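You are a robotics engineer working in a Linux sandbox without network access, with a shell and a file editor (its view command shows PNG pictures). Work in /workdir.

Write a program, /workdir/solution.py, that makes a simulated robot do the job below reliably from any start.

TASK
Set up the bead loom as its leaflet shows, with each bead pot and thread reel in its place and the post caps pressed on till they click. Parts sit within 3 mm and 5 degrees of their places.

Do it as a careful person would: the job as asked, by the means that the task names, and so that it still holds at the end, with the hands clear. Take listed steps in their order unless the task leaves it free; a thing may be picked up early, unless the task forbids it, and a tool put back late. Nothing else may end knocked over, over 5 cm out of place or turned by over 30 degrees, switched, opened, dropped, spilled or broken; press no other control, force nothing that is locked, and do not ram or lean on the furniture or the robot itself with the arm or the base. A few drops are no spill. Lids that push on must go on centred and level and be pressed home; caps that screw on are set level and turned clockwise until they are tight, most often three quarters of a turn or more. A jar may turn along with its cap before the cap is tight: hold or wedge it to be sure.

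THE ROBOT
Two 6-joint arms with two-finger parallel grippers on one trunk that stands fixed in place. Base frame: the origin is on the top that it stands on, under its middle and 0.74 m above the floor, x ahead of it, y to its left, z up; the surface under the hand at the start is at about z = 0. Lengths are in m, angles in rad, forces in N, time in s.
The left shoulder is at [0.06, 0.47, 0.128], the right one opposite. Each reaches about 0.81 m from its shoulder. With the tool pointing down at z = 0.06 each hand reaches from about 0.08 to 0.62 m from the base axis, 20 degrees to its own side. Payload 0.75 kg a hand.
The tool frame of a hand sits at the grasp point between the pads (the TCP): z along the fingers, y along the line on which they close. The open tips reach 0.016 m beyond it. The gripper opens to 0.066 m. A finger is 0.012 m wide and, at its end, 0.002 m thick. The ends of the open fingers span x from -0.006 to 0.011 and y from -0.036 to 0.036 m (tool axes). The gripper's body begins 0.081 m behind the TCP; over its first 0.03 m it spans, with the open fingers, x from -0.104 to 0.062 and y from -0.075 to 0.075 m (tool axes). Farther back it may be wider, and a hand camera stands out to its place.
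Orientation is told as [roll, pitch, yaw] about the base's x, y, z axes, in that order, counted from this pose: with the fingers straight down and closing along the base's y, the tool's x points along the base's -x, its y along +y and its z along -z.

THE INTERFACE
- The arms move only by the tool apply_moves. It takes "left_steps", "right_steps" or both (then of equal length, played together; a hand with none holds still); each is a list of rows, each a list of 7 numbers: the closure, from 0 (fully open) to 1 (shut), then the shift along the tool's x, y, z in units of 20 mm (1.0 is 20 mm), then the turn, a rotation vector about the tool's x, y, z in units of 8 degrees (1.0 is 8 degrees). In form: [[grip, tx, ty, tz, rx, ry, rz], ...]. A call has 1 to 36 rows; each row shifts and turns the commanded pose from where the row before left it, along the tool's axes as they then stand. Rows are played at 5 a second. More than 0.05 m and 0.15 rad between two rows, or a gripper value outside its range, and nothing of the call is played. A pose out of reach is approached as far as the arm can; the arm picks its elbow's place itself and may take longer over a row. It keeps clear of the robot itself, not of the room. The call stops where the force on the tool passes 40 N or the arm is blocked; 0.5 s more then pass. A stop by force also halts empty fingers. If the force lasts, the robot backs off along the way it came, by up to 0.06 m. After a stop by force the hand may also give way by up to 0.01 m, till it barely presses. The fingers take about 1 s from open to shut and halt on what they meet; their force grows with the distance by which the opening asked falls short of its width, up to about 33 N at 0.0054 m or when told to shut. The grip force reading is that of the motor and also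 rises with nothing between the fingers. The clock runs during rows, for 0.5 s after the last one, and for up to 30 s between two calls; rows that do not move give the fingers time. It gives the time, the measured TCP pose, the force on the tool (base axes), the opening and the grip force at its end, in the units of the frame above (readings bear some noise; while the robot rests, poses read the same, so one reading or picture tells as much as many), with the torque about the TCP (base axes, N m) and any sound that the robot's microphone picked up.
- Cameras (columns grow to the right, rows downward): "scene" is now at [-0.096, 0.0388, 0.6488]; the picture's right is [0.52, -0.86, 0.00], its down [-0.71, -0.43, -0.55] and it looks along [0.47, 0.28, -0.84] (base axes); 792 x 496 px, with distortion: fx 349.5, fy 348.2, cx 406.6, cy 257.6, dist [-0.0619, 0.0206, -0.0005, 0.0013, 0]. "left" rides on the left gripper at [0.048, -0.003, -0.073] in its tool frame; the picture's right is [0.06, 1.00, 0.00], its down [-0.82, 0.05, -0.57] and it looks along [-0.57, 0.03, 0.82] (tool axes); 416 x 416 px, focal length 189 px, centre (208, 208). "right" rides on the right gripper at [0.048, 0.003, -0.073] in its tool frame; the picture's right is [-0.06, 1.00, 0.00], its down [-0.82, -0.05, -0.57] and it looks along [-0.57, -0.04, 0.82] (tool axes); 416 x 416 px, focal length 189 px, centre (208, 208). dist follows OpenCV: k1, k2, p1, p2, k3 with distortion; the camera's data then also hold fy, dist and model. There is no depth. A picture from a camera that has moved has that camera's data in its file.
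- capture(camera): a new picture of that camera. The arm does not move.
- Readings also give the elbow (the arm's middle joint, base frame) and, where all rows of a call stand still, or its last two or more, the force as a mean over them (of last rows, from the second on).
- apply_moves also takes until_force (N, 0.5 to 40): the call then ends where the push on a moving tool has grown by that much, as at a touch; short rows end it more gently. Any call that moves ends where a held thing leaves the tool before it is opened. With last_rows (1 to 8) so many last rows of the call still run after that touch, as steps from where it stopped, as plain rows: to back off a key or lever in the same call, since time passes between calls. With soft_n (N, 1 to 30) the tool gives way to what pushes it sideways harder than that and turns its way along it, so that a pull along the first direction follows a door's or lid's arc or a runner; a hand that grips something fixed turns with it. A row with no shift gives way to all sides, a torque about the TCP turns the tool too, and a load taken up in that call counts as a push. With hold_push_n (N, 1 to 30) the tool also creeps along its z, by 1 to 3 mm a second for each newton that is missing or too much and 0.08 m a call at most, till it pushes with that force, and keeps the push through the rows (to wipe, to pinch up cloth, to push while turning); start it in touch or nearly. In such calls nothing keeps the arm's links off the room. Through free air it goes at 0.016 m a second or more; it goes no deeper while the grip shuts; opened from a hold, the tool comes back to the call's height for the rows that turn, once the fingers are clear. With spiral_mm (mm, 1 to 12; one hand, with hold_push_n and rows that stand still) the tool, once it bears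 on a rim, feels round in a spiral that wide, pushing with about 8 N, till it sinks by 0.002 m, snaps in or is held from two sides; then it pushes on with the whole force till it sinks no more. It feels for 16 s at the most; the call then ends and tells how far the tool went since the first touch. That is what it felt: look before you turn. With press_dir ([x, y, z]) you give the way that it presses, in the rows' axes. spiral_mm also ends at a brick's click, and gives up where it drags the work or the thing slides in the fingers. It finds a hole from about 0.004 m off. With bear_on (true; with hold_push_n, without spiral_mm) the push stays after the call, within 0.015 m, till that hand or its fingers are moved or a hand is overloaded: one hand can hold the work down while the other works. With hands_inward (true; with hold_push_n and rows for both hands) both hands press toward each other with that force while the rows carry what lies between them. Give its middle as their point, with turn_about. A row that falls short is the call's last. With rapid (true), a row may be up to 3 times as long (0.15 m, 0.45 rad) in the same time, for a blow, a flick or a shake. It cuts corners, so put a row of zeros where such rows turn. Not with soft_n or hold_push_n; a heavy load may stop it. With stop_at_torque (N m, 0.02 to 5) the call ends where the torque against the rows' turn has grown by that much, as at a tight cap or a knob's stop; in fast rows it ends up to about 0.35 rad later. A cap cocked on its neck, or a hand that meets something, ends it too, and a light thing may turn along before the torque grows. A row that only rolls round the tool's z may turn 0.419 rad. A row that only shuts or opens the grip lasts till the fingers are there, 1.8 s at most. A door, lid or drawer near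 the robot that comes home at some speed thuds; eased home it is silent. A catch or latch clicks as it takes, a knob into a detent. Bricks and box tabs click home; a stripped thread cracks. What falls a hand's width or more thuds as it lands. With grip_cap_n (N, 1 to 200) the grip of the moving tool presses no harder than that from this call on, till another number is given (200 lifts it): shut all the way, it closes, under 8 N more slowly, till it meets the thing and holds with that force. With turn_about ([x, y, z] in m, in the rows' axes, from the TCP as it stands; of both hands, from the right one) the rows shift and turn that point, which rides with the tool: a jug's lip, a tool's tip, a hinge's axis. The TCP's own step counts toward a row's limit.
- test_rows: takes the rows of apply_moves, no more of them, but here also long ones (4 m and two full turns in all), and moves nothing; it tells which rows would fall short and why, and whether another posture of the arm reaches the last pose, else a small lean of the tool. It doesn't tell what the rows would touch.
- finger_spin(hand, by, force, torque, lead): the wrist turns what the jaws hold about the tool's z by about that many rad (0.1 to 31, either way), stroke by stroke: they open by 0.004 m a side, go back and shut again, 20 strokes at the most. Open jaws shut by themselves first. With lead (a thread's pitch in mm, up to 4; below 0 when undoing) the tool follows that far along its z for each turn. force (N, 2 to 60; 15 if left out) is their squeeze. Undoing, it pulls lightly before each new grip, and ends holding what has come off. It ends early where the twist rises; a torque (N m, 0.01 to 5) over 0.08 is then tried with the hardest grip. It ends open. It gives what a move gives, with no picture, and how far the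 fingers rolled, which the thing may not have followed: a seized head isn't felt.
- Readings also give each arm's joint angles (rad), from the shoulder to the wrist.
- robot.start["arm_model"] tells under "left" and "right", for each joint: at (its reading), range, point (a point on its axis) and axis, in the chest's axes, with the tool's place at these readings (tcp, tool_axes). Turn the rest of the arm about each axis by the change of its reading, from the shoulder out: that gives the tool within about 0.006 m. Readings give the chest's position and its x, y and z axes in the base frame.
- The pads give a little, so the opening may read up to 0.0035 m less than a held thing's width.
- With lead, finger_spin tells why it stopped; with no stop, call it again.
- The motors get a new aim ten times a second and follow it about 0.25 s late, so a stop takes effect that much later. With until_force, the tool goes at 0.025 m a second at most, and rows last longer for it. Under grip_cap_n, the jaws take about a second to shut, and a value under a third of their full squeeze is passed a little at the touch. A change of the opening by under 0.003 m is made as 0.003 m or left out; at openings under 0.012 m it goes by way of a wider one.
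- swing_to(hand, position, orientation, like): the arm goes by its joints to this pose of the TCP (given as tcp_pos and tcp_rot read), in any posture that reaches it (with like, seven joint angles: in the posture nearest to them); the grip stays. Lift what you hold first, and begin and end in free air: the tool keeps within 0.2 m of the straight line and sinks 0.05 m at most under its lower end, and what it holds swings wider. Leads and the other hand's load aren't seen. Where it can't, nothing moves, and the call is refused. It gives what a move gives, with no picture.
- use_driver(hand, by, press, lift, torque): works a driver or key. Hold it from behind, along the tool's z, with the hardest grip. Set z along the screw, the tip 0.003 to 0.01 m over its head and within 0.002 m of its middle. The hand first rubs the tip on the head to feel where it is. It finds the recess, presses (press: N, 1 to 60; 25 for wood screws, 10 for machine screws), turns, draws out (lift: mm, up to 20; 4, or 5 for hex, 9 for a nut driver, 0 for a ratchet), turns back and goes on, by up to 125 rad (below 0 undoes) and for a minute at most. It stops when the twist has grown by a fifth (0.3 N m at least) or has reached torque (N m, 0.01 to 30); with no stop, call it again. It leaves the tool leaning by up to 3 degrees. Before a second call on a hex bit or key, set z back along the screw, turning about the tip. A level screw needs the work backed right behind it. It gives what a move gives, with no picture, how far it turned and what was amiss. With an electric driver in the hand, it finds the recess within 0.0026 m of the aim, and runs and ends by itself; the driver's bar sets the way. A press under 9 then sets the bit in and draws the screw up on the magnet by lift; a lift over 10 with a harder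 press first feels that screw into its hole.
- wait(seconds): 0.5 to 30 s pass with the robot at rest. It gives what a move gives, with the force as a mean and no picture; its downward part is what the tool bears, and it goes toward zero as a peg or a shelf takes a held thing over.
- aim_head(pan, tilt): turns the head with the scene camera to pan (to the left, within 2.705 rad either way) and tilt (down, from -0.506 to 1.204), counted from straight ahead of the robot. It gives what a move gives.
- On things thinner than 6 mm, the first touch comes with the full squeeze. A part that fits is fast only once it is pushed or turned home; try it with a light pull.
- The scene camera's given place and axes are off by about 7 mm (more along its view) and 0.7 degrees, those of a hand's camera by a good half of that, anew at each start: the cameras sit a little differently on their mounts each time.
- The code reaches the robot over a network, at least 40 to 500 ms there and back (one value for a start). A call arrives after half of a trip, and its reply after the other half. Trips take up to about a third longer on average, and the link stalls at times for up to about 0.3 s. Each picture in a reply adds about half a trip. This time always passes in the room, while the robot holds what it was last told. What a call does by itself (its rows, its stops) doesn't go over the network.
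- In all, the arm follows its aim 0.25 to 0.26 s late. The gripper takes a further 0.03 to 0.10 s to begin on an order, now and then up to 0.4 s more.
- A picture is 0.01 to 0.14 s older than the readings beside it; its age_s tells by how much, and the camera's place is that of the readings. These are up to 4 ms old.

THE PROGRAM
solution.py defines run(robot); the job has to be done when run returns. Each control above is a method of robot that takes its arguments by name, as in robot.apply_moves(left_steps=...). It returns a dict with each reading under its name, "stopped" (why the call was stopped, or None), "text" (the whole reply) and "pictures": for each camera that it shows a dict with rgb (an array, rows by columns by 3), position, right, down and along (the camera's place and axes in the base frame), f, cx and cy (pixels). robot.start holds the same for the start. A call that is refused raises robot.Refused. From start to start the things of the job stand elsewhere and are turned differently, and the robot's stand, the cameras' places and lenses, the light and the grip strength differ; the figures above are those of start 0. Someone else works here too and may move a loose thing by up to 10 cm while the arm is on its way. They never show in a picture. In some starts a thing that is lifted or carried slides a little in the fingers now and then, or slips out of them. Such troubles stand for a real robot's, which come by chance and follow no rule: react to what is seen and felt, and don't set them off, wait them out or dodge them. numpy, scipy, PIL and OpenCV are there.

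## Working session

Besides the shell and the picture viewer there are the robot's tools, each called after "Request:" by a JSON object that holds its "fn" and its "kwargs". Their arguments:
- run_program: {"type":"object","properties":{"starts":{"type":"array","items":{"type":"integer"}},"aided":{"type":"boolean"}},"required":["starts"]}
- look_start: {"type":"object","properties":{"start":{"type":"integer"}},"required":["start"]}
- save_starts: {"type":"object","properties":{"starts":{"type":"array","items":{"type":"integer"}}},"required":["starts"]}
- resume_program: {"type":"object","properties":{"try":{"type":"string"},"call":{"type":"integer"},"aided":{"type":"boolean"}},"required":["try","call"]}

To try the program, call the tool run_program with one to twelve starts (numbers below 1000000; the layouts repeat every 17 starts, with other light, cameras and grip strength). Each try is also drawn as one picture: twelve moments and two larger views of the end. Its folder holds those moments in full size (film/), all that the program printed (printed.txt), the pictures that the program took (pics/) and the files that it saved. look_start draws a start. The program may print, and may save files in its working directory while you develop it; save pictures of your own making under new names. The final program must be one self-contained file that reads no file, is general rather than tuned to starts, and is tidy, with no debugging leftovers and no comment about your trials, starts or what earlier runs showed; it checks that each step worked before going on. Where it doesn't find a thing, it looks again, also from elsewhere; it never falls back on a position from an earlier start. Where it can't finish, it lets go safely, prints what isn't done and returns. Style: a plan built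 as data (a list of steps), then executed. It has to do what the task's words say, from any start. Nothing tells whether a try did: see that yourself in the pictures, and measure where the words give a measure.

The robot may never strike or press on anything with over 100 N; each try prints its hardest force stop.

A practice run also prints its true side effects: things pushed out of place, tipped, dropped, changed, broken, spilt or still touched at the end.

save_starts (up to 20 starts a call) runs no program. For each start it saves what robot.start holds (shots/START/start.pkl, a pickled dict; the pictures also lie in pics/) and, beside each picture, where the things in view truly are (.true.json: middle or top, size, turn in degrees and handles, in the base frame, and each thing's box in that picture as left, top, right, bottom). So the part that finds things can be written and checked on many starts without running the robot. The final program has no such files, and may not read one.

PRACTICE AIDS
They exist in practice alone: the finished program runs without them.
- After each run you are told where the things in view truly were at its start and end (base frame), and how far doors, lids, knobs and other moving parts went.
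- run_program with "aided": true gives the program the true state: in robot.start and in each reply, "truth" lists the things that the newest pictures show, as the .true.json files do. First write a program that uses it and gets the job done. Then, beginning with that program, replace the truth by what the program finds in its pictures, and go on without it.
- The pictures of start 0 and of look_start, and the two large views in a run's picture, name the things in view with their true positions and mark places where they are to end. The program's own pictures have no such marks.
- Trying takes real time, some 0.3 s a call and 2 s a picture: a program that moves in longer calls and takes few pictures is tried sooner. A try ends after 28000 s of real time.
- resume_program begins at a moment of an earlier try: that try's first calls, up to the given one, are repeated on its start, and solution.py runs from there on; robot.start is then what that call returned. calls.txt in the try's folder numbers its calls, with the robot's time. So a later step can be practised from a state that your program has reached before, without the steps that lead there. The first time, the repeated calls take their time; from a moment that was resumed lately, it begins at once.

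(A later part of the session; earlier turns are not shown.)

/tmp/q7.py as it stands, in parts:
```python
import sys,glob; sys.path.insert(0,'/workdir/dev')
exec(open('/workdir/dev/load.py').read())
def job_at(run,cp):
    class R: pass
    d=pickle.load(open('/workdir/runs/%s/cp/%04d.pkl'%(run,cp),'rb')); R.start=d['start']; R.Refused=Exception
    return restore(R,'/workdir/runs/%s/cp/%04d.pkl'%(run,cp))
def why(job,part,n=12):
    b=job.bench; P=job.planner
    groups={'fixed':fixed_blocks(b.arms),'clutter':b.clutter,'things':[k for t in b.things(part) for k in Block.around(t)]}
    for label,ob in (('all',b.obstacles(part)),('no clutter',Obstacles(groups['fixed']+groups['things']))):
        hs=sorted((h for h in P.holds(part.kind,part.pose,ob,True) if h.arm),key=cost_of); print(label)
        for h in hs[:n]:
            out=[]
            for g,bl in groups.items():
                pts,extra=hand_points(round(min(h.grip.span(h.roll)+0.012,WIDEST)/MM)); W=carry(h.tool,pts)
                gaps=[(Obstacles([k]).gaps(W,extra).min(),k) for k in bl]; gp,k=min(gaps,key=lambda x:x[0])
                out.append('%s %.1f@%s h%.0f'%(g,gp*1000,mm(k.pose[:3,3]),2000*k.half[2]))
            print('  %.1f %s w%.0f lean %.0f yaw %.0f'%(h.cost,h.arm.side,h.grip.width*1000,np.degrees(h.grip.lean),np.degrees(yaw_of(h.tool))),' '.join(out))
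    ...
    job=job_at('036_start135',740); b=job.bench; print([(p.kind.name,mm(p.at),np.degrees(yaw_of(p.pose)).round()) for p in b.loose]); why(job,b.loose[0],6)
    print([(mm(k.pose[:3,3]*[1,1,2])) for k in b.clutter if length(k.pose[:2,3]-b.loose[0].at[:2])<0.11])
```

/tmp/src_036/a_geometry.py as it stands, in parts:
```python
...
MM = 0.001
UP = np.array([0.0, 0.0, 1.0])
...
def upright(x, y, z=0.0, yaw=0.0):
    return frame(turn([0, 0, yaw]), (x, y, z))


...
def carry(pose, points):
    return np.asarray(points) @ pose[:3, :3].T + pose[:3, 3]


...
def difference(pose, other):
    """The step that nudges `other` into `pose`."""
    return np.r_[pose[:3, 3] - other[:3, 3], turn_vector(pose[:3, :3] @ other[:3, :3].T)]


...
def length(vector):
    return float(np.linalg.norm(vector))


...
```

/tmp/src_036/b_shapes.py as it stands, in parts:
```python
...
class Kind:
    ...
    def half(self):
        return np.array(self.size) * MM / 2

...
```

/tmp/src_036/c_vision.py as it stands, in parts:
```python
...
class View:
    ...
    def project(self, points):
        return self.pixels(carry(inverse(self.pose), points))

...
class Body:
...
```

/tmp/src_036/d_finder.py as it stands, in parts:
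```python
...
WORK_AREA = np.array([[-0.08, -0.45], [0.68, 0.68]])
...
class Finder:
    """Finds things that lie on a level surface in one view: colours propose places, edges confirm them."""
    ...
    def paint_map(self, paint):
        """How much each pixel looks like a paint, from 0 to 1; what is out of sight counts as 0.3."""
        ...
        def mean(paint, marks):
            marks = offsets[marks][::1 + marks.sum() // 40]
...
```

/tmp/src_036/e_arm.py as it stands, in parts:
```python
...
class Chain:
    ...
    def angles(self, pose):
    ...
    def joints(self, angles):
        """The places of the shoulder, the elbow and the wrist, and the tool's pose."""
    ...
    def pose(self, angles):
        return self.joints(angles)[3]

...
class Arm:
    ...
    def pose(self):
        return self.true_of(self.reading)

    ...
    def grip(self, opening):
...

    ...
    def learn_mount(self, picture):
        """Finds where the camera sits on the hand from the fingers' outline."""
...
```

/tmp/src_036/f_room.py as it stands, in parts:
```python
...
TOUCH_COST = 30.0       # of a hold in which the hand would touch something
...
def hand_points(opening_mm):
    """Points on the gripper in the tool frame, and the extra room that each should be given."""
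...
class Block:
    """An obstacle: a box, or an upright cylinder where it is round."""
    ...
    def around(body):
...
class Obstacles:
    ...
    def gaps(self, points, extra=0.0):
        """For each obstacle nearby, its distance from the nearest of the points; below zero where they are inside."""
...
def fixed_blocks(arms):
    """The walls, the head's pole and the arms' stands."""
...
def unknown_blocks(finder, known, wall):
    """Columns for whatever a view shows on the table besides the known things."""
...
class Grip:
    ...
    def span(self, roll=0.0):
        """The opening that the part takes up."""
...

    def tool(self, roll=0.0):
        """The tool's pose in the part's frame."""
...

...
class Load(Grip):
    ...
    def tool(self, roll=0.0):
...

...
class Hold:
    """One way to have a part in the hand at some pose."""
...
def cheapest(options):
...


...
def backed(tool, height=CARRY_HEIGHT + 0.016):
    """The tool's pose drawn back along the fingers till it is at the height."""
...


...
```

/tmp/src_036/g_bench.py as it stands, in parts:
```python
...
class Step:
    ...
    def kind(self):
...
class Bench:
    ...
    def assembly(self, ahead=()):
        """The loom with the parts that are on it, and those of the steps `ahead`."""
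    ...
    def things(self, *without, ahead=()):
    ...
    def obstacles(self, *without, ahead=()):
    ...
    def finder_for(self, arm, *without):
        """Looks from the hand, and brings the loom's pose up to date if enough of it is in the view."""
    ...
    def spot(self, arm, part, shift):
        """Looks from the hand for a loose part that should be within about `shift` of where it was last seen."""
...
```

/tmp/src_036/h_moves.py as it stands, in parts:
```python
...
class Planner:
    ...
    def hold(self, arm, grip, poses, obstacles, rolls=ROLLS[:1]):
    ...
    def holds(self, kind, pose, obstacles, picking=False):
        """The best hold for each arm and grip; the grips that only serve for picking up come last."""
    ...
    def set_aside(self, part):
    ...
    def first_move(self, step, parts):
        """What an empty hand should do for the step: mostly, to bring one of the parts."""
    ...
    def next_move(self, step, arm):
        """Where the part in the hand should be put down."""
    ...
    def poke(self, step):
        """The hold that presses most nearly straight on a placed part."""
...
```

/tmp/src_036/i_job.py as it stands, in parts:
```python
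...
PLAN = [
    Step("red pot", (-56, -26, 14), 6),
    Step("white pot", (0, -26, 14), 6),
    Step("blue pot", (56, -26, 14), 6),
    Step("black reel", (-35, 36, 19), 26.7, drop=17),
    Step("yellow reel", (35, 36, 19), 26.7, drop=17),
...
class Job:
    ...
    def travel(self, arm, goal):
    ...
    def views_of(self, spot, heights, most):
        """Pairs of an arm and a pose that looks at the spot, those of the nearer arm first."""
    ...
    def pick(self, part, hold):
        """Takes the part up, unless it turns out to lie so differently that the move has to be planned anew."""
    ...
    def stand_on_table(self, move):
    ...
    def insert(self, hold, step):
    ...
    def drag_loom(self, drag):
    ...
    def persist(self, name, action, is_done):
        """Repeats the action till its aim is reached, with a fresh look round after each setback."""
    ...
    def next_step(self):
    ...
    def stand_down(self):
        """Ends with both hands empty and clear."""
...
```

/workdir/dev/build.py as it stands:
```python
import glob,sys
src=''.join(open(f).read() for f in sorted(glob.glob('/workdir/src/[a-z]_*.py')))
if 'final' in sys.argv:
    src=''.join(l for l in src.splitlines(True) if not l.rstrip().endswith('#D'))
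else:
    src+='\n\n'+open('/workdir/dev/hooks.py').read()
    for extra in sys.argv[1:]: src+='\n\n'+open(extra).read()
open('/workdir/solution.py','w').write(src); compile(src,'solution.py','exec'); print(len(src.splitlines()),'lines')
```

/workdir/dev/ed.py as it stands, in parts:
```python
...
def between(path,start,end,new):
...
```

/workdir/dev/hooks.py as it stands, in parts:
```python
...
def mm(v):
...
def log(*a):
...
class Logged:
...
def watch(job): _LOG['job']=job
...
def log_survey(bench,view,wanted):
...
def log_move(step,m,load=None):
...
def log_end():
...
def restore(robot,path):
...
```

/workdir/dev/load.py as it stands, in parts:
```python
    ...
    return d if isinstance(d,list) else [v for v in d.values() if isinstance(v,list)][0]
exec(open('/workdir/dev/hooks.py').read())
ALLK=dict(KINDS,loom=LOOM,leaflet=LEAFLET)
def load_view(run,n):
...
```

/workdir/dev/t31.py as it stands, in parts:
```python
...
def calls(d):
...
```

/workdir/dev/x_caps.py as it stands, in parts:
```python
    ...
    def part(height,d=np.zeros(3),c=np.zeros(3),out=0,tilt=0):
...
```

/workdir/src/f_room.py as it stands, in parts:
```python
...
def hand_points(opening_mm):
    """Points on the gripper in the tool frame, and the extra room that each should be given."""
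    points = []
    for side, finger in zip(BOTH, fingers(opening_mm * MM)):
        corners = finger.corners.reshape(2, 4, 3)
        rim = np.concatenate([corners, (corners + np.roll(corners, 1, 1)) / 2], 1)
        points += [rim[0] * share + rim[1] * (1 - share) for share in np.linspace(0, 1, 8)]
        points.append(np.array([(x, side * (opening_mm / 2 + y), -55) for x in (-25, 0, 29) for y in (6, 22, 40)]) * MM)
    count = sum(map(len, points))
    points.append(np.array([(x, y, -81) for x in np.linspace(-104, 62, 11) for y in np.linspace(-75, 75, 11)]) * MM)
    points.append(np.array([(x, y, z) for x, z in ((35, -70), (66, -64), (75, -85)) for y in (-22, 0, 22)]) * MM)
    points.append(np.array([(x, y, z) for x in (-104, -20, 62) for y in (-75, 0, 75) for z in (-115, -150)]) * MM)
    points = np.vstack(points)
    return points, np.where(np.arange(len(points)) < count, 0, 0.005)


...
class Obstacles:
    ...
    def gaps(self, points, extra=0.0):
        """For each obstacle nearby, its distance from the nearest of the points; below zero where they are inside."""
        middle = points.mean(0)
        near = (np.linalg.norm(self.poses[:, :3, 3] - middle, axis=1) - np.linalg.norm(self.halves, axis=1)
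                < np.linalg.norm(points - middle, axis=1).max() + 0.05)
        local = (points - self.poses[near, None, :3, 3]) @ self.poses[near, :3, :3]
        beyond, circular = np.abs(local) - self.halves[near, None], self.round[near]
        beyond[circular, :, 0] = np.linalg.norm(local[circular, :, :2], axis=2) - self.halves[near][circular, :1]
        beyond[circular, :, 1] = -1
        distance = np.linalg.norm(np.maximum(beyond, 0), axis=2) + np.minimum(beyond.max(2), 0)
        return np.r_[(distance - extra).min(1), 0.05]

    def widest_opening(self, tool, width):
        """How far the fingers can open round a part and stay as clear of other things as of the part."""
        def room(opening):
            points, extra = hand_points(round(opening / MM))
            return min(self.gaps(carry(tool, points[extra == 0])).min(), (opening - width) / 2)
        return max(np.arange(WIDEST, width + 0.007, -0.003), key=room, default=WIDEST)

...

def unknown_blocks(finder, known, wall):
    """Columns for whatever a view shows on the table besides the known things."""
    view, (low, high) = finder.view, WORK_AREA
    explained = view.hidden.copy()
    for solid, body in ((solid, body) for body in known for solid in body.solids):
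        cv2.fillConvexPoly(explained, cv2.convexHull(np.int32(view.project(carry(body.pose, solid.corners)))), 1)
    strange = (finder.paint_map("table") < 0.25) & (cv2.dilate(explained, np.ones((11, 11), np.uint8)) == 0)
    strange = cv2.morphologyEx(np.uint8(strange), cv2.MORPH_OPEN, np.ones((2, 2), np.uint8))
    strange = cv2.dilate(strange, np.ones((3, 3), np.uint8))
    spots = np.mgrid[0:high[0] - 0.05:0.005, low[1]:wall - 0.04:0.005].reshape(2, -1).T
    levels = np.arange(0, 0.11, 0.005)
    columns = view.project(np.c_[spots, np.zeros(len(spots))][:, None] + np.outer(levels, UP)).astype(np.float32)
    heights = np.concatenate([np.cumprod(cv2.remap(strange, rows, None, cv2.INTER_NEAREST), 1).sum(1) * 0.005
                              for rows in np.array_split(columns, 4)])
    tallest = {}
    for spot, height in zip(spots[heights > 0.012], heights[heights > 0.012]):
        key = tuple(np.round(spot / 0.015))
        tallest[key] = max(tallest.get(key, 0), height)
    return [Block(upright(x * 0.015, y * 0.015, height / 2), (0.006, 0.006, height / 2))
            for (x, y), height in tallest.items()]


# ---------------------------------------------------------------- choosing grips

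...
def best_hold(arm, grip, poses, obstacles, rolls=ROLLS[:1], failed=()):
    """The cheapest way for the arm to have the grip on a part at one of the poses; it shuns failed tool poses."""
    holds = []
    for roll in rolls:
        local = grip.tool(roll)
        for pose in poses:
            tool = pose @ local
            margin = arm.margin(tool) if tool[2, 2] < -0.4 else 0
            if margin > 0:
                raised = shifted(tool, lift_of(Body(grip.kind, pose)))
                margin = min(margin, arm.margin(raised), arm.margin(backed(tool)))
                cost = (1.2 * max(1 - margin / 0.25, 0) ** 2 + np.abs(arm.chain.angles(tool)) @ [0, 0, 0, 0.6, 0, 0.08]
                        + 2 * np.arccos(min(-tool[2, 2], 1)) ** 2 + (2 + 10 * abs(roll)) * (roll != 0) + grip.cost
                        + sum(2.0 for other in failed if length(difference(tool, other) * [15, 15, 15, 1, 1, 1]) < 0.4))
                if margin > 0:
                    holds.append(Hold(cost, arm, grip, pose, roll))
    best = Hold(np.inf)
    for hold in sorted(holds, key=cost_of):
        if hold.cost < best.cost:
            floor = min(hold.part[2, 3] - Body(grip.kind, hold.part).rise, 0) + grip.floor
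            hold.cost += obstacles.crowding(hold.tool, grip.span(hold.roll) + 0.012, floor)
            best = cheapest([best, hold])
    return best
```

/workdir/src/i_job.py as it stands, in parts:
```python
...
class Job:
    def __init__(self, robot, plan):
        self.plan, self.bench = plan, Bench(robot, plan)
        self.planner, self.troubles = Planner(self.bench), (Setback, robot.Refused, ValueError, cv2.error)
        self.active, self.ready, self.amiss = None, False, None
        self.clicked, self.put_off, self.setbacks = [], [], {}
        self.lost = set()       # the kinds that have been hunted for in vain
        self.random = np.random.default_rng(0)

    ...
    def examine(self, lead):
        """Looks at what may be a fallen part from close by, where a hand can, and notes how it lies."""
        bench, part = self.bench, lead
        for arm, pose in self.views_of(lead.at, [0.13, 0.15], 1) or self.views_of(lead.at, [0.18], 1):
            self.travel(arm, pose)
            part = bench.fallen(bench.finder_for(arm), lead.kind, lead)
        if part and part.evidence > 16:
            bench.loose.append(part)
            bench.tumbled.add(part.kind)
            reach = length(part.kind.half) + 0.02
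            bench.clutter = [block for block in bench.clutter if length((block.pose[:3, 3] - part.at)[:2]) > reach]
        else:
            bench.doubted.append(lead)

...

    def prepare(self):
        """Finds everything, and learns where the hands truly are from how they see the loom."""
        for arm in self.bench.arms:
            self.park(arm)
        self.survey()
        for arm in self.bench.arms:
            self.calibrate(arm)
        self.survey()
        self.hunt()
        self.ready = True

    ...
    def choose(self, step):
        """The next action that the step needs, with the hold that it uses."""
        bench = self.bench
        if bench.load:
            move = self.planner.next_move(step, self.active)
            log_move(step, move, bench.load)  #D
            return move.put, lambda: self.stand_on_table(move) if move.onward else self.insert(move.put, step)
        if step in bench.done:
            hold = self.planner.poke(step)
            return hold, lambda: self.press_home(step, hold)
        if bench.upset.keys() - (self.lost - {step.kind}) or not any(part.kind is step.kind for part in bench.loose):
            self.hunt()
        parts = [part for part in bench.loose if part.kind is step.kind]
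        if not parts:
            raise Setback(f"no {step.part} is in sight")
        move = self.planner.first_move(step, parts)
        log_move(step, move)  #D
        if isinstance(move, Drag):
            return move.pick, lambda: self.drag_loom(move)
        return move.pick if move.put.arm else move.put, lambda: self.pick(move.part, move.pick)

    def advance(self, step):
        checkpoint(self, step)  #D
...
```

```bash
cd /workdir; grep -n "clutter" src/*.py dev/hooks.py | cut -c1-170; cat > /tmp/q9.py <<'EOF'
import sys; sys.path.insert(0,'/tmp')
__name__='x'; exec(open('/tmp/q7.py').read())
def cols_of(finder, known, wall):
    view, (low, high) = finder.view, WORK_AREA
    explained = view.hidden.copy()
    for solid, body in ((solid, body) for body in known for solid in body.solids):
        cv2.fillConvexPoly(explained, cv2.convexHull(np.int32(view.project(carry(body.pose, solid.corners)))), 1)
    strange = (finder.paint_map("table") < 0.25) & (cv2.dilate(explained, np.ones((11, 11), np.uint8)) == 0)
    strange = cv2.morphologyEx(np.uint8(strange), cv2.MORPH_OPEN, np.ones((2, 2), np.uint8))
    strange = cv2.dilate(strange, np.ones((3, 3), np.uint8))
    spots = np.mgrid[0:high[0] - 0.05:0.005, low[1]:wall - 0.04:0.005].reshape(2, -1).T
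    levels = np.arange(0, 0.11, 0.005)
    columns = view.project(np.c_[spots, np.zeros(len(spots))][:, None] + np.outer(levels, UP)).astype(np.float32)
    heights = np.concatenate([np.cumprod(cv2.remap(strange, rows, None, cv2.INTER_NEAREST), 1).sum(1) * 0.005 for rows in np.array_split(columns, 4)])
    return spots[heights>0.012],heights[heights>0.012]
def pare(spots,heights,finder,margin=0.007):
    view=finder.view; levels=np.arange(0,0.11,0.005)
    P=np.c_[spots,np.zeros(len(spots))][:,None]+np.outer(levels,UP)
    bare=np.uint8((finder.paint_map('table')>0.5)&(view.hidden==0)); bare[[0,-1]]=0; bare[:,[0,-1]]=0
    room=cv2.distanceTransform(bare,cv2.DIST_L2,3)
    depth=(P-view.pose[:3,3])@view.pose[:3,2]
    r=cv2.remap(room,np.float32(view.project(P)),None,cv2.INTER_NEAREST)*depth/view.focal[0]
    return np.minimum(heights,np.cumprod(r<margin,1).sum(1)*0.005)
def blocks(spots,heights):
    t={}
    for s,h in zip(spots[heights>0.012],heights[heights>0.012]):
        k=tuple(np.round(s/0.015)); t[k]=max(t.get(k,0),h)
    return [Block(upright(x*.015,y*.015,h/2),(.006,.006,h/2)) for (x,y),h in t.items()]
def show(spots,heights,c,r=0.09):
    bl=blocks(spots,heights); D={(round(k.pose[0,3]/.015),round(k.pose[1,3]/.015)):k.half[2]*2000 for k in bl}
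    cx,cy=round(c[0]/.015),round(c[1]/.015)
    for x in range(cx+5,cx-5,-1): print('%4d'%(x*15),' '.join('%3d'%D[x,y] if (x,y) in D else '  .' for y in range(cy+6,cy-6,-1)))
    print('    ',' '.join('%3d'%(-y*15) for y in range(cy+6,cy-6,-1)))
run='036_start135'; job=job_at(run,749); b=job.bench
v,bo,o,d=load_view(run,157); S,H=cols_of(Finder(v,b.assembly()),b.things(),0.65); show(S,H,(0.225,-0.28))
for n in (155,156,151,150):
    v,bo,o,d=load_view(run,n); H=pare(S,H,Finder(v,b.assembly())); print(n,mm(v.pose[:3,3]))
    if n in(156,150): show(S,H,(0.225,-0.28)); b.clutter=blocks(S,H); why(job,b.loose[0],3)
EOF
python3 /tmp/q9.py | grep -v "^no clutter" | cut -c1-170
```

```text
src/g_bench.py:44:        self.done, self.loose, self.leaflets, self.clutter, self.doubted = [], [], [], [], []
src/g_bench.py:65:        return Obstacles(fixed_blocks(self.arms) + self.clutter + blocks)
src/g_bench.py:81:        blocks = fixed_blocks(self.arms) + self.clutter + leaflets
src/g_bench.py:206:        self.clutter = unknown_blocks(first, self.things(), self.arms[0].wall)
src/i_job.py:201:            bench.clutter = [block for block in bench.clutter if length((block.pose[:3, 3] - part.at)[:2]) > reach]
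dev/hooks.py:59:    for k in bench.clutter: cv2.line(im,*[tuple(np.int32(1.5*view.project(k.pose[:3,3]+a*k.half[2]*UP)).tolist()) for a in BOTH],(255,255,0))
dev/hooks.py:81:        clutter=[(k.pose,k.half) for k in b.clutter],head=b.head,active=job.active and job.active.side,load=b.load and dict(vars(b.load),kind=b.load.kind.
dev/hooks.py:90:    b.loose=[Body(KINDS[k],p,a) for k,p,a in d['loose']]; b.leaflets=[Body(LEAFLET,p) for p in d['leaflets']]; b.clutter=[Block(*k) for k in d['clutter']]
 300   .   .   .   .   .   .   .   .   .   .   .   .
 285   .   .   .   .   .   .   .   .   .   .   .   .
 270   .   .   .   .   .  35  35  30  20   .   .   .
 255   .   .   .   .  60  60  60  50  35  20   .   .
 240   .   .   .   .  85  85  80  65  50  25   .   .
 225   .   .   .   . 105 105  90  75  55  30   .   .
 210   .   .   .   . 110 110 100  80  55  20   .   .
 195   .   .   .   .   . 110 105  80   .   .   .   .
 180   .   .   .   .   .   .   .   .   .   .   .   .
 165   .   .   .   .   .   .   .   .   .   .   .   .
     195 210 225 240 255 270 285 300 315 330 345 360
155 [183.2 -137.1 235.9]
156 [163.1 -198.4 162.7]
 300   .   .   .   .   .   .   .   .   .   .   .   .
 285   .   .   .   .   .   .   .   .   .   .   .   .
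 270   .   .   .   .   .  35  35  30  20   .   .   .
 255   .   .   .   .  60  60  60  50  35  20   .   .
 240   .   .   .   .  85  85  80  60  45  25   .   .
 225   .   .   .   . 100  95  80  60  40  25   .   .
 210   .   .   .   . 100  95  75  55  35  15   .   .
 195   .   .   .   .   .  70  65  40   .   .   .   .
 180   .   .   .   .   .   .   .   .   .   .   .   .
 165   .   .   .   .   .   .   .   .   .   .   .   .
     195 210 225 240 255 270 285 300 315 330 345 360
all
  47.5 right w35 lean 36 yaw -112 fixed 50.0@[780.0 0.0 300.0] h600 clutter -0.7@[210.0 -255.0 50.0] h100 things 3.3@[229.5 -48.9 83.0] h16
  54.1 right w30 lean -12 yaw 91 fixed 38.2@[59.9 -469.9 43.0] h86 clutter -4.5@[210.0 -255.0 50.0] h100 things 50.0@[270.3 97.7 9.5] h19
  85.0 right w30 lean 12 yaw -89 fixed 50.0@[780.0 0.0 300.0] h600 clutter -3.5@[210.0 -255.0 50.0] h100 things 42.6@[229.5 -48.9 83.0] h16
  0.3 right w34 lean 12 yaw -179 fixed 46.1@[59.9 -469.9 43.0] h86 clutter -10.7@[225.0 -255.0 50.0] h100 things 50.0@[270.3 97.7 9.5] h19
  0.3 right w30 lean -12 yaw -89 fixed 29.2@[59.9 -469.9 43.0] h86 clutter -5.0@[210.0 -255.0 50.0] h100 things 50.0@[270.3 97.7 9.5] h19
  0.4 right w34 lean -12 yaw 1 fixed 43.4@[59.9 -469.9 43.0] h86 clutter -9.8@[210.0 -255.0 50.0] h100 things 50.0@[270.3 97.7 9.5] h19
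151 [189.3 -145.1 234.5]
150 [166.6 -146.3 236.2]
 300   .   .   .   .   .   .   .   .   .   .   .   .
 285   .   .   .   .   .   .   .   .   .   .   .   .
 270   .   .   .   .   .  35  35  30  20   .   .   .
 255   .   .   .   .  60  60  60  50  35  20   .   .
 240   .   .   .   .  85  85  80  60  45  25   .   .
 225   .   .   .   . 100  95  80  60  40  25   .   .
 210   .   .   .   . 100  95  75  55  35  15   .   .
 195   .   .   .   .   .  70  60  40   .   .   .   .
 180   .   .   .   .   .   .   .   .   .   .   .   .
 165   .   .   .   .   .   .   .   .   .   .   .   .
     195 210 225 240 255 270 285 300 315 330 345 360
all
  47.5 right w35 lean 36 yaw -112 fixed 50.0@[780.0 0.0 300.0] h600 clutter -0.7@[210.0 -255.0 50.0] h100 things 3.3@[229.5 -48.9 83.0] h16
  54.1 right w30 lean -12 yaw 91 fixed 38.2@[59.9 -469.9 43.0] h86 clutter -4.5@[210.0 -255.0 50.0] h100 things 50.0@[270.3 97.7 9.5] h19
  85.0 right w30 lean 12 yaw -89 fixed 50.0@[780.0 0.0 300.0] h600 clutter -3.5@[210.0 -255.0 50.0] h100 things 42.6@[229.5 -48.9 83.0] h16
  0.3 right w34 lean 12 yaw -179 fixed 46.1@[59.9 -469.9 43.0] h86 clutter -10.7@[225.0 -255.0 50.0] h100 things 50.0@[270.3 97.7 9.5] h19
  0.3 right w30 lean -12 yaw -89 fixed 29.2@[59.9 -469.9 43.0] h86 clutter -5.0@[210.0 -255.0 50.0] h100 things 50.0@[270.3 97.7 9.5] h19
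  0.4 right w34 lean -12 yaw 1 fixed 43.4@[59.9 -469.9 43.0] h86 clutter -9.8@[210.0 -255.0 50.0] h100 things 50.0@[270.3 97.7 9.5] h19
```

```bash
cd /workdir; cat > /tmp/e3.py <<'EOF'
import sys; sys.path.insert(0,'/workdir/dev'); from ed import *
between(F,'def unknown_blocks(','# ---------------------------------------------------------------- choosing grips','''def cut_off(columns, view, covered, outside=0):
    """Columns (rows of x, y and height) cut off where they leave the covered part of a view."""
    levels, shown = np.arange(0, 0.11, 0.005), []
    for some in np.array_split(columns, 1 + len(columns) // 10000):
        pixels = np.float32(view.project(some[:, None] * [1, 1, 0] + np.outer(levels, UP)))
        shown.append(cv2.remap(covered, pixels, None, cv2.INTER_NEAREST, borderValue=outside))
    return np.c_[columns[:, :2], np.minimum(columns[:, 2], np.cumprod(np.vstack(shown), 1).sum(1) * 0.005)]


class Clutter:
    """Whatever stands on the table besides the known things, as thin columns."""

    def __init__(self, columns=np.zeros((0, 3))):
        self.columns, tallest = columns[columns[:, 2] > 0.012], {}
        for x, y, height in self.columns:
            cell = round(x / 0.015), round(y / 0.015)
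            tallest[cell] = max(tallest.get(cell, 0), height)
        self.blocks = [Block(upright(x * 0.015, y * 0.015, height / 2), (0.006, 0.006, height / 2))
                       for (x, y), height in tallest.items()]

    @staticmethod
    def seen_by(finder, known, wall):
        view, (low, high) = finder.view, WORK_AREA
        explained = view.hidden.copy()
        for solid, body in ((solid, body) for body in known for solid in body.solids):
            cv2.fillConvexPoly(explained, cv2.convexHull(np.int32(view.project(carry(body.pose, solid.corners)))), 1)
        strange = (finder.paint_map("table") < 0.25) & (cv2.dilate(explained, np.ones((11, 11), np.uint8)) == 0)
        strange = cv2.morphologyEx(np.uint8(strange), cv2.MORPH_OPEN, np.ones((2, 2), np.uint8))
        columns = np.mgrid[0:high[0] - 0.05:0.005, low[1]:wall - 0.04:0.005, 1:2].reshape(3, -1).T
        return Clutter(cut_off(columns, view, cv2.dilate(strange, np.ones((3, 3), np.uint8))))

    def pared_by(self, finder):
        """One view makes things too tall: this is what is left where another doesn't show the table through them."""
        covered = cv2.dilate(np.uint8(finder.paint_map("table") < 0.5), np.ones((11, 11), np.uint8))
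        return Clutter(cut_off(self.columns, finder.view, covered, outside=1))

    def distances(self, spot):
        return np.linalg.norm(self.columns[:, :2] - spot[:2], axis=1)


''')
sub(F,'''                        + 2 * np.arccos(min(-tool[2, 2], 1)) ** 2 + (2 + 10 * abs(roll)) * (roll != 0) + grip.cost
                        + sum(2.0 for other in failed if length(difference(tool, other) * [15, 15, 15, 1, 1, 1]) < 0.4))
''','''                        + 2 * np.arccos(min(-tool[2, 2], 1)) ** 2 + (2 + 10 * abs(roll)) * (roll != 0) + grip.cost)
''')
sub(F,'''            floor = min(hold.part[2, 3] - Body(grip.kind, hold.part).rise, 0) + grip.floor
            hold.cost += obstacles.crowding(hold.tool, grip.span(hold.roll) + 0.012, floor)
''','''            tool, floor = hold.tool, min(hold.part[2, 3] - Body(grip.kind, hold.part).rise, 0) + grip.floor
            way_in = [tool] + [backed(tool, tool[2, 3] + height) for height in (0.02, 0.04) if tool[2, 2] > -0.95]
            crowding = max(obstacles.crowding(pose, grip.span(hold.roll) + 0.012, floor) for pose in way_in)
            failures = sum(length(difference(tool, other) * [15, 15, 15, 1, 1, 1]) < 0.4 for other in failed)
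            hold.cost += crowding * (1 + failures) + 2 * failures
''')
sub(G,'''        self.done, self.loose, self.leaflets, self.clutter, self.doubted = [], [], [], [], []
        self.head, self.loom_found, self.load = None, False, None
''','''        self.done, self.loose, self.leaflets, self.doubted = [], [], [], []
        self.head, self.loom_found, self.load, self.clutter = None, False, None, Clutter()
''')
sub(G,'self.clutter + blocks)','self.clutter.blocks + blocks)')
sub(G,'self.clutter + leaflets','self.clutter.blocks + leaflets')
sub(G,'self.clutter = unknown_blocks(first,','self.clutter = Clutter.seen_by(first,')
sub(I,'''            reach = length(part.kind.half) + 0.02
            bench.clutter = [block for block in bench.clutter if length((block.pose[:3, 3] - part.at)[:2]) > reach]
''','''            apart = bench.clutter.distances(part.at) > length(part.kind.half) + 0.02
            bench.clutter = Clutter(bench.clutter.columns[apart])
''')
sub(I,'''    def prepare(self):
''','''    def scout(self, part):
        """Looks from several sides at the tall unknown things round a part, to learn how much room there truly is."""
        bench = self.bench
        self.scouted.append(part)
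        tall = bench.clutter.columns[(bench.clutter.distances(part.at) < 0.13) & (bench.clutter.columns[:, 2] > 0.06)]
        for arm, pose in self.views_of(tall.mean(0) * [1, 1, 0.3], [0.18], 4) if len(tall) else ():
            self.travel(arm, pose)
            finder = bench.finder_for(arm)
            bench.clutter = bench.clutter.pared_by(finder)
            log_survey(bench, finder.view, [])  #D

    def prepare(self):
''')
sub(I,'''        self.clicked, self.put_off, self.setbacks = [], [], {}
''','''        self.clicked, self.put_off, self.scouted, self.setbacks = [], [], [], {}
''')
sub(I,'''            return move.pick, lambda: self.drag_loom(move)
''','''            return move.pick, lambda: self.drag_loom(move)
        if move.pick.cost > TOUCH_COST and move.part not in self.scouted:
            return Hold(0), lambda: self.scout(move.part)
''')
s=open('/workdir/dev/hooks.py').read()
s=s.replace('for k in bench.clutter: cv2','for k in bench.clutter.blocks: cv2').replace('clutter=[(k.pose,k.half) for k in b.clutter]','clutter=b.clutter.columns')
s=s.replace("b.clutter=[Block(*k) for k in d['clutter']]","b.clutter=Clutter(d['clutter'] if isinstance(d['clutter'],np.ndarray) else np.array([k[0][:3,3]*[1,1,2] for k in d['clutter']]).reshape(-1,3))")
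open('/workdir/dev/hooks.py','w').write(s)
EOF
python3 /tmp/e3.py; sed -i "s/'clutter':b.clutter,/'clutter':b.clutter.blocks,/; s/for k in b.clutter if/for k in b.clutter.blocks if/" /tmp/q7.py; python3 /tmp/q7.py | cut -c1-170 | head -8
cat > /tmp/q10.py <<'EOF'
# plan comparison: argv[1]=src dir
import sys,glob,pickle,time,os
for f in sorted(glob.glob(sys.argv[1]+'/[a-z]_*.py')): exec(compile(open(f).read(),f,'exec'))
h=open('/workdir/dev/hooks.py').read()
if 'Clutter' not in globals():
    Clutter=lambda c:[Block(upright(x,y,z/2),(.006,.006,z/2)) for x,y,z in c]
exec(h)
out={}
for run in sys.argv[3:]:
    for cp in sorted(glob.glob('/workdir/runs/%s/cp/*.pkl'%run)):
        d=pickle.load(open(cp,'rb'))
        if d['load']: continue
        class R: start=d['start']; Refused=Exception
        job=restore(R,cp); step=job.next_step(); b=job.bench
        if not step: continue
        t=time.process_time()
        if step in b.done: hd=job.planner.poke(step); r=('poke',hd.arm.side,round(np.degrees(hd.grip.lean)),hd.cost,0,0)
        else:
            parts=[p for p in b.loose if p.kind is step.kind]
            if not parts: continue
            m=job.planner.first_move(step,parts)
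            r=('drag',m.pick.arm.side,0,m.pick.cost,0,0) if isinstance(m,Drag) else (m.part.kind.name,m.pick.arm and m.pick.arm.side,m.pick.grip and round(np.degrees(m.pick.grip.lean)),m.pick.cost,m.put.cost,m.onward)
        out[run,os.path.basename(cp),str(step)]=(r,time.process_time()-t)
pickle.dump(out,open(sys.argv[2],'wb'))
EOF
R=$(cd runs; ls -d 029_* 030_* 033_start116 | tr '\n' ' '); export OMP_NUM_THREADS=1 OPENBLAS_NUM_THREADS=1
(timeout 560 python3 /tmp/q10.py /tmp/src_036 /tmp/old.pkl $R &
timeout 560 python3 /tmp/q10.py /workdir/src /tmp/new.pkl $R; wait); ls -la /tmp/old.pkl /tmp/new.pkl
```

```text
[('cap', '[149.6 -241.1 8.0]', np.float64(91.0))]
all
  93.1 right w35 lean 36 yaw -112 fixed 50.0@[780.0 0.0 300.0] h600 clutter -2.2@[210.0 -255.0 55.0] h110 things 2.6@[230.4 -49.1 83.0] h16
  250.3 right w35 lean 24 yaw -112 fixed 50.0@[780.0 0.0 300.0] h600 clutter -7.4@[210.0 -255.0 55.0] h110 things 28.0@[230.4 -49.1 83.0] h16
  260.8 right w30 lean 12 yaw -89 fixed 50.0@[780.0 0.0 300.0] h600 clutter -4.2@[195.0 -270.0 55.0] h110 things 41.9@[230.4 -49.1 83.0] h16
  269.9 right w30 lean -12 yaw 91 fixed 38.1@[59.9 -469.9 43.0] h86 clutter -5.9@[210.0 -255.0 55.0] h110 things 50.0@[270.9 97.5 9.5] h19
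  284.7 right w35 lean -24 yaw -112 fixed 19.3@[59.9 -469.9 43.0] h86 clutter -4.7@[195.0 -285.0 52.5] h105 things 50.0@[270.9 97.5 9.5] h19
  343.1 right w30 lean 0 yaw 91 fixed 10.3@[59.9 -469.9 43.0] h86 clutter -6.1@[195.0 -285.0 52.5] h105 things 50.0@[270.9 97.5 9.5] h19
-rw-r--r-- 1 agent agent 44353 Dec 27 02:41 /tmp/old.pklls: cannot access '/tmp/new.pkl': No such file or directory
```

```bash
cd /workdir; export OMP_NUM_THREADS=1 OPENBLAS_NUM_THREADS=1; cat > /tmp/q11.py <<'EOF'
import sys; sys.path.insert(0,'/tmp')
__name__='x'; exec(open('/tmp/q7.py').read())
o=pickle.load(open('/tmp/old.pkl','rb')); T={}
for k,(r,t) in o.items(): T.setdefault(r[0],[]).append(t)
print({k:(len(v),round(np.mean(v),2),round(max(v),1)) for k,v in T.items()})
job=job_at('036_start135',740); b=job.bench; part=b.loose[0]
h=cheapest(job.planner.holds(part.kind,part.pose,b.obstacles(part),True))
ob=Obstacles([k for t in b.things(part) for k in Block.around(t)]); pts,extra=hand_points(48)
for dz in (0,.01,.02,.03,.04,.05,.06,.08):
    W=carry(backed(h.tool,h.tool[2,3]+dz),pts); g=[ob.gaps(W[i:i+1],extra[i:i+1]).min() for i in range(len(W))]; i=np.argmin(g); print(dz,round(g[i]*1000,1),mm(pts[i]),mm(W[i]))
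print(b.arms[1].chain.angles(h.tool), [mm(x) for x in b.arms[1].chain.joints(b.arms[1].chain.angles(h.tool))[:3]])
C=[]; f=open('/workdir/runs/036_start135/calls.pkl','rb')
try:
    while True: C.append(pickle.load(f))
except EOFError: pass
for n in (744,746):
    r=C[n][2]; print(n,C[n][0],{k:v for k,v in r.items() if k.startswith('right') or k=='stopped' or 'leant' in k})
import cProfile,pstats
job=job_at('036_start135',643); step=job.next_step(); b=job.bench
cProfile.run('job.planner.first_move(step,[p for p in b.loose if p.kind is step.kind])','/tmp/prof'); pstats.Stats('/tmp/prof').sort_stats('cumtime').print_stats(16)
EOF
python3 /tmp/q11.py | cut -c1-330
```

```text
{'red pot': (20, np.float64(0.52), 1.2), 'white pot': (19, np.float64(0.43), 0.7), 'blue pot': (20, np.float64(0.4), 0.7), 'black reel': (21, np.float64(0.28), 1.7), 'yellow reel': (17, np.float64(0.17), 0.7), 'comb': (39, np.float64(0.4), 3.8), 'post': (85, np.float64(0.84), 7.1), 'roller': (38, np.float64(1.64), 15.1), 'cap': 
0 2.6 [-104.0 0.0 -150.0] [215.5 -74.0 76.5]
0.01 -4.1 [-104.0 0.0 -150.0] [218.2 -67.2 86.5]
0.02 0.5 [-104.0 0.0 -150.0] [220.8 -60.5 96.5]
0.03 1.4 [-104.0 0.0 -115.0] [215.9 -72.8 78.2]
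0.04 -5.2 [-104.0 0.0 -115.0] [218.6 -66.1 88.2]
0.05 2.2 [-104.0 0.0 -115.0] [221.3 -59.3 98.2]
0.06 -0.3 [-104.0 0.0 -81.0] [216.6 -71.2 80.7]
0.08 4.7 [-104.0 -15.0 -81.0] [235.9 -63.1 100.7]
[1.2  0.54 1.81 0.   1.41 0.  ] ['[59.9 -469.9 128.0]', '[117.7 -322.7 389.8]', '[195.3 -125.1 177.9]']
744 apply_moves {'stopped': None, 'right_tcp_pos': [0.1709, -0.2104, 0.0693], 'right_tcp_rot': [-0.004, 0.606, 1.231], 'right_contact_force': [2.0, 6.1, 20.1], 'right_torque': [2.33, -0.75, 0.0], 'right_width': 0.045, 'right_grip_force': 0.2, 'right_joint angles': [1.187, 0.297, 0.0, 1.852, -0.028, 1.599, -0.038], 'right_elbow':
746 apply_moves {'stopped': None, 'right_tcp_pos': [0.1689, -0.2145, 0.0638], 'right_tcp_rot': [-0.002, 0.576, 1.227], 'right_contact_force': [3.3, 4.1, 31.1], 'right_torque': [3.84, -1.63, -0.27], 'right_width': 0.045, 'right_grip_force': 0.0, 'right_joint angles': [1.187, 0.274, 0.0, 1.897, -0.024, 1.546, -0.035], 'right_elbow
Sun Dec 27 02:44:30 2026    /tmp/prof

         13620317 function calls (13208743 primitive calls) in 29.604 seconds

   Ordered by: cumulative time
   List reduced from 180 to 16 due to restriction <16>

   ncalls  tottime  percall  cumtime  percall filename:lineno(function)
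        1    0.000    0.000   29.622   29.622 {built-in method builtins.exec}
        1    0.000    0.000   29.622   29.622 <string>:1(<module>)
        1    0.000    0.000   29.622   29.622 /workdir/src/h_moves.py:126(first_move)
        3    0.061    0.020   28.464    9.488 /workdir/src/h_moves.py:88(relay)
    30010    0.031    0.000   27.231    0.001 /workdir/src/h_moves.py:54(hold)
    30010    0.415    0.000   27.200    0.001 /workdir/src/f_room.py:325(best_hold)
     3604    0.008    0.000   23.521    0.007 /workdir/src/h_moves.py:79(onward)
518644/107520    0.100    0.000   23.469    0.000 {built-in method builtins.min}
    21624    0.014    0.000   23.428    0.001 /workdir/src/h_moves.py:83(<genexpr>)
   459727    0.079    0.000   20.647    0.000 {built-in method builtins.max}
    46402    0.033    0.000   20.568    0.000 /workdir/src/f_room.py:345(<genexpr>)
    30055    0.303    0.000   20.314    0.001 /workdir/src/f_room.py:76(crowding)
    31139    5.554    0.000   19.581    0.001 /workdir/src/f_room.py:57(gaps)
   598540   12.724    0.000   12.724    0.000 {method 'reduce' of 'numpy.ufunc' objects}
    68326    0.030    0.000    8.088    0.000 {method 'max' of 'numpy.ndarray' objects}
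```

```bash
cd /workdir; export OMP_NUM_THREADS=1 OPENBLAS_NUM_THREADS=1; cat > /tmp/e4.py <<'EOF'
import sys; sys.path.insert(0,'/workdir/dev'); from ed import *
sub(F,'''            tool, floor = hold.tool, min(hold.part[2, 3] - Body(grip.kind, hold.part).rise, 0) + grip.floor
            way_in = [tool] + [backed(tool, tool[2, 3] + height) for height in (0.02, 0.04) if tool[2, 2] > -0.95]
            crowding = max(obstacles.crowding(pose, grip.span(hold.roll) + 0.012, floor) for pose in way_in)
''','''            tool, floor = hold.tool, min(hold.part[2, 3] - Body(grip.kind, hold.part).rise, 0) + grip.floor
            crowding = obstacles.crowding(tool, grip.span(hold.roll) + 0.012, floor)
''')
sub(F,'''            hold.cost += crowding * (1 + failures) + 2 * failures
''','''            hold.cost += crowding * (1 + failures) + 2 * failures
''')
sub(F,'''    """Points on the gripper in the tool frame, and the extra room that each should be given."""''','''    """Points on the gripper and in its wake, in the tool frame, and the extra room that each should be given."""''')
sub(F,'''    points.append(np.array([(x, y, z) for x in (-104, -20, 62) for y in (-75, 0, 75) for z in (-115, -150)]) * MM)
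''','''    rim = [(x, y) for x in (-104, -20, 62) for y in range(-75, 76, 150 if x == -20 else 25)]
    points.append(np.array([(x, y, z) for x, y in rim for z in range(-100, -181, -20)]) * MM)
''')
between(F,'''        local = (points - self.poses[near''','''    def widest_opening''','''        poses, halves, circular = self.poses[near], self.halves[near, :, None], self.round[near]
        local = np.swapaxes(poses[:, :3, :3], 1, 2) @ (points.T - poses[:, :3, 3:])
        beyond = np.abs(local) - halves
        beyond[circular, 0] = np.hypot(local[circular, 0], local[circular, 1]) - halves[circular, 0]
        beyond[circular, 1] = -1
        distance = np.linalg.norm(np.maximum(beyond, 0), axis=1) + np.minimum(beyond.max(1), 0)
        return np.r_[(distance - extra).min(1), 0.05]

''')
EOF
python3 /tmp/e4.py; python3 /tmp/q11.py | cut -c1-200 | grep -v "^74" | sed -n '2,30p'; python3 /tmp/q7.py | cut -c1-170 | head -6
```

```text
0 -2.9 [-104.0 0.0 -160.0] [217.7 -68.5 84.6]
0.01 -1.4 [-104.0 0.0 -160.0] [220.3 -61.7 94.6]
0.02 -5.4 [-104.0 0.0 -140.0] [218.7 -65.9 88.4]
0.03 -1.3 [-104.0 0.0 -120.0] [217.0 -70.1 82.3]
0.04 -3.7 [-104.0 0.0 -120.0] [219.7 -63.3 92.3]
0.05 -3.8 [-104.0 0.0 -100.0] [218.0 -67.5 86.1]
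0.06 -0.3 [-104.0 0.0 -81.0] [216.6 -71.2 80.7]
0.08 4.7 [-104.0 -15.0 -81.0] [235.9 -63.1 100.7]
[1.2  0.54 1.81 0.   1.41 0.  ] ['[59.9 -469.9 128.0]', '[117.7 -322.7 389.8]', '[195.3 -125.1 177.9]']
Sun Dec 27 02:45:09 2026    /tmp/prof

         12097497 function calls (11710947 primitive calls) in 13.559 seconds

   Ordered by: cumulative time
   List reduced from 182 to 16 due to restriction <16>

   ncalls  tottime  percall  cumtime  percall filename:lineno(function)
        1    0.000    0.000   13.575   13.575 {built-in method builtins.exec}
        1    0.000    0.000   13.575   13.575 <string>:1(<module>)
        1    0.000    0.000   13.575   13.575 /workdir/src/h_moves.py:126(first_move)
        3    0.047    0.016   13.229    4.410 /workdir/src/h_moves.py:88(relay)
    30589    0.022    0.000   11.350    0.000 /workdir/src/h_moves.py:54(hold)
    30589    0.368    0.000   11.328    0.000 /workdir/src/f_room.py:327(best_hold)
     3604    0.006    0.000    9.562    0.003 /workdir/src/h_moves.py:79(onward)
495745/109645    0.091    0.000    9.515    0.000 {built-in method builtins.min}
    21624    0.012    0.000    9.476    0.000 /workdir/src/h_moves.py:83(<genexpr>)
    16353    0.169    0.000    4.949    0.000 /workdir/src/f_room.py:78(crowding)
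    17437    3.048    0.000    4.574    0.000 /workdir/src/f_room.py:58(gaps)
   106650    0.330    0.000    3.398    0.000 /workdir/src/e_arm.py:171(margin)
[('cap', '[149.6 -241.1 8.0]', np.float64(91.0))]
all
  137.2 right w35 lean 36 yaw -112 fixed 50.0@[780.0 0.0 300.0] h600 clutter -2.2@[210.0 -255.0 55.0] h110 things -2.9@[230.4 -49.1 83.0] h16
  250.3 right w35 lean 24 yaw -112 fixed 50.0@[780.0 0.0 300.0] h600 clutter -7.4@[210.0 -255.0 55.0] h110 things 26.6@[230.4 -49.1 83.0] h16
  260.8 right w30 lean 12 yaw -89 fixed 50.0@[780.0 0.0 300.0] h600 clutter -4.2@[195.0 -270.0 55.0] h110 things 41.4@[230.4 -49.1 83.0] h16
  269.9 right w30 lean -12 yaw 91 fixed 38.1@[59.9 -469.9 43.0] h86 clutter -5.9@[210.0 -255.0 55.0] h110 things 50.0@[270.9 97.5 9.5] h19
```

```bash
cd /workdir; export OMP_NUM_THREADS=1 OPENBLAS_NUM_THREADS=1; R1=$(cd runs; ls -d 029_* | tr '\n' ' '); R2=$(cd runs; ls -d 030_* 033_start116 | tr '\n' ' ')
timeout 560 python3 /tmp/q10.py /workdir/src /tmp/new1.pkl $R1 & timeout 560 python3 /tmp/q10.py /workdir/src /tmp/new2.pkl $R2; wait; cat > /tmp/q12.py <<'EOF'
import pickle,numpy as np
o=pickle.load(open('/tmp/old.pkl','rb')); n={**pickle.load(open('/tmp/new1.pkl','rb')),**pickle.load(open('/tmp/new2.pkl','rb'))}
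f=lambda r:' '.join('%.1f'%x if isinstance(x,float) else str(x) for x in r); c=0
for k in o:
    a,b=o[k][0],n[k][0]
    if a[:3]!=b[:3] or abs(sum(a[3:])-sum(b[3:]))>1:
        c+=1
        if abs(sum(a[3:])-sum(b[3:]))>1 or a[0]!=b[0]: print(k[0][-3:],k[1][:4],k[2],'|',f(a),'->',f(b))
print(c,len(o),sum(t for _,t in o.values()),sum(t for _,t in n.values()))
EOF
python3 /tmp/q12.py
```

```text
102 0451 cap at 145, -46 mm | cap right 42 2.6 2.1 18.3 -> cap right 42 3.9 2.1 18.3
7 414 439.4555665600005 282.37704119000017
```

```bash
cd /workdir; cat > dev/x_scout.py <<'EOF'
def _map(b,c):
    D={(round(k.pose[0,3]/.015),round(k.pose[1,3]/.015)):k.half[2]*2000 for k in b.clutter.blocks}; cx,cy=round(c[0]/.015),round(c[1]/.015)
    log('MAP\n'+'\n'.join('%4d '%(x*15)+' '.join('%3d'%D[x,y] if (x,y) in D else '  C' if (x,y)==(cx,cy) else '  .' for y in range(cy+5,cy-9,-1)) for x in range(cx+7,cx-8,-1) if x==cx or any((x,y) in D for y in range(cy+5,cy-9,-1))))
def run(robot):
    robot=Logged(robot); job=Job(robot,PLAN); watch(job); b=job.bench; P=job.planner
    for arm in b.arms: arm.learn_mount(robot.start["pictures"][arm.side])
    job.persist("looking round", job.prepare, lambda: job.ready)
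    step=PLAN[-1]
    def cost(p):
        ob=Obstacles(fixed_blocks(b.arms)+b.clutter.blocks+[k for t in b.assembly(PLAN) for k in Block.around(t)])
        return cheapest(P.holds(p.kind,p.pose,ob,True))
    for part in sorted([p for p in b.loose if p.kind is step.kind],key=lambda p:-cost(p).cost)[:2]:
        c0=cost(part).cost
        if c0<8: continue
        try:
            _map(b,part.at); job.scout(part); _map(b,part.at); h=cost(part); print('cap',mm(part.at),'%.1f -> %.1f'%(c0,h.cost),'square',h.grip.is_square)
            for _ in range(3):
                move=P.set_aside(part); log_move(step,move)
                job.pick(move.part,move.pick)
                if b.load: break
            m=P.next_move(step,job.active); log_move(step,m,b.load); job.stand_on_table(m)
        except Setback as e:
            print('SETBACK',e); break
    job.stand_down(); log_end()
EOF
python3 dev/build.py dev/x_scout.py
```

```text
2670 lines
```

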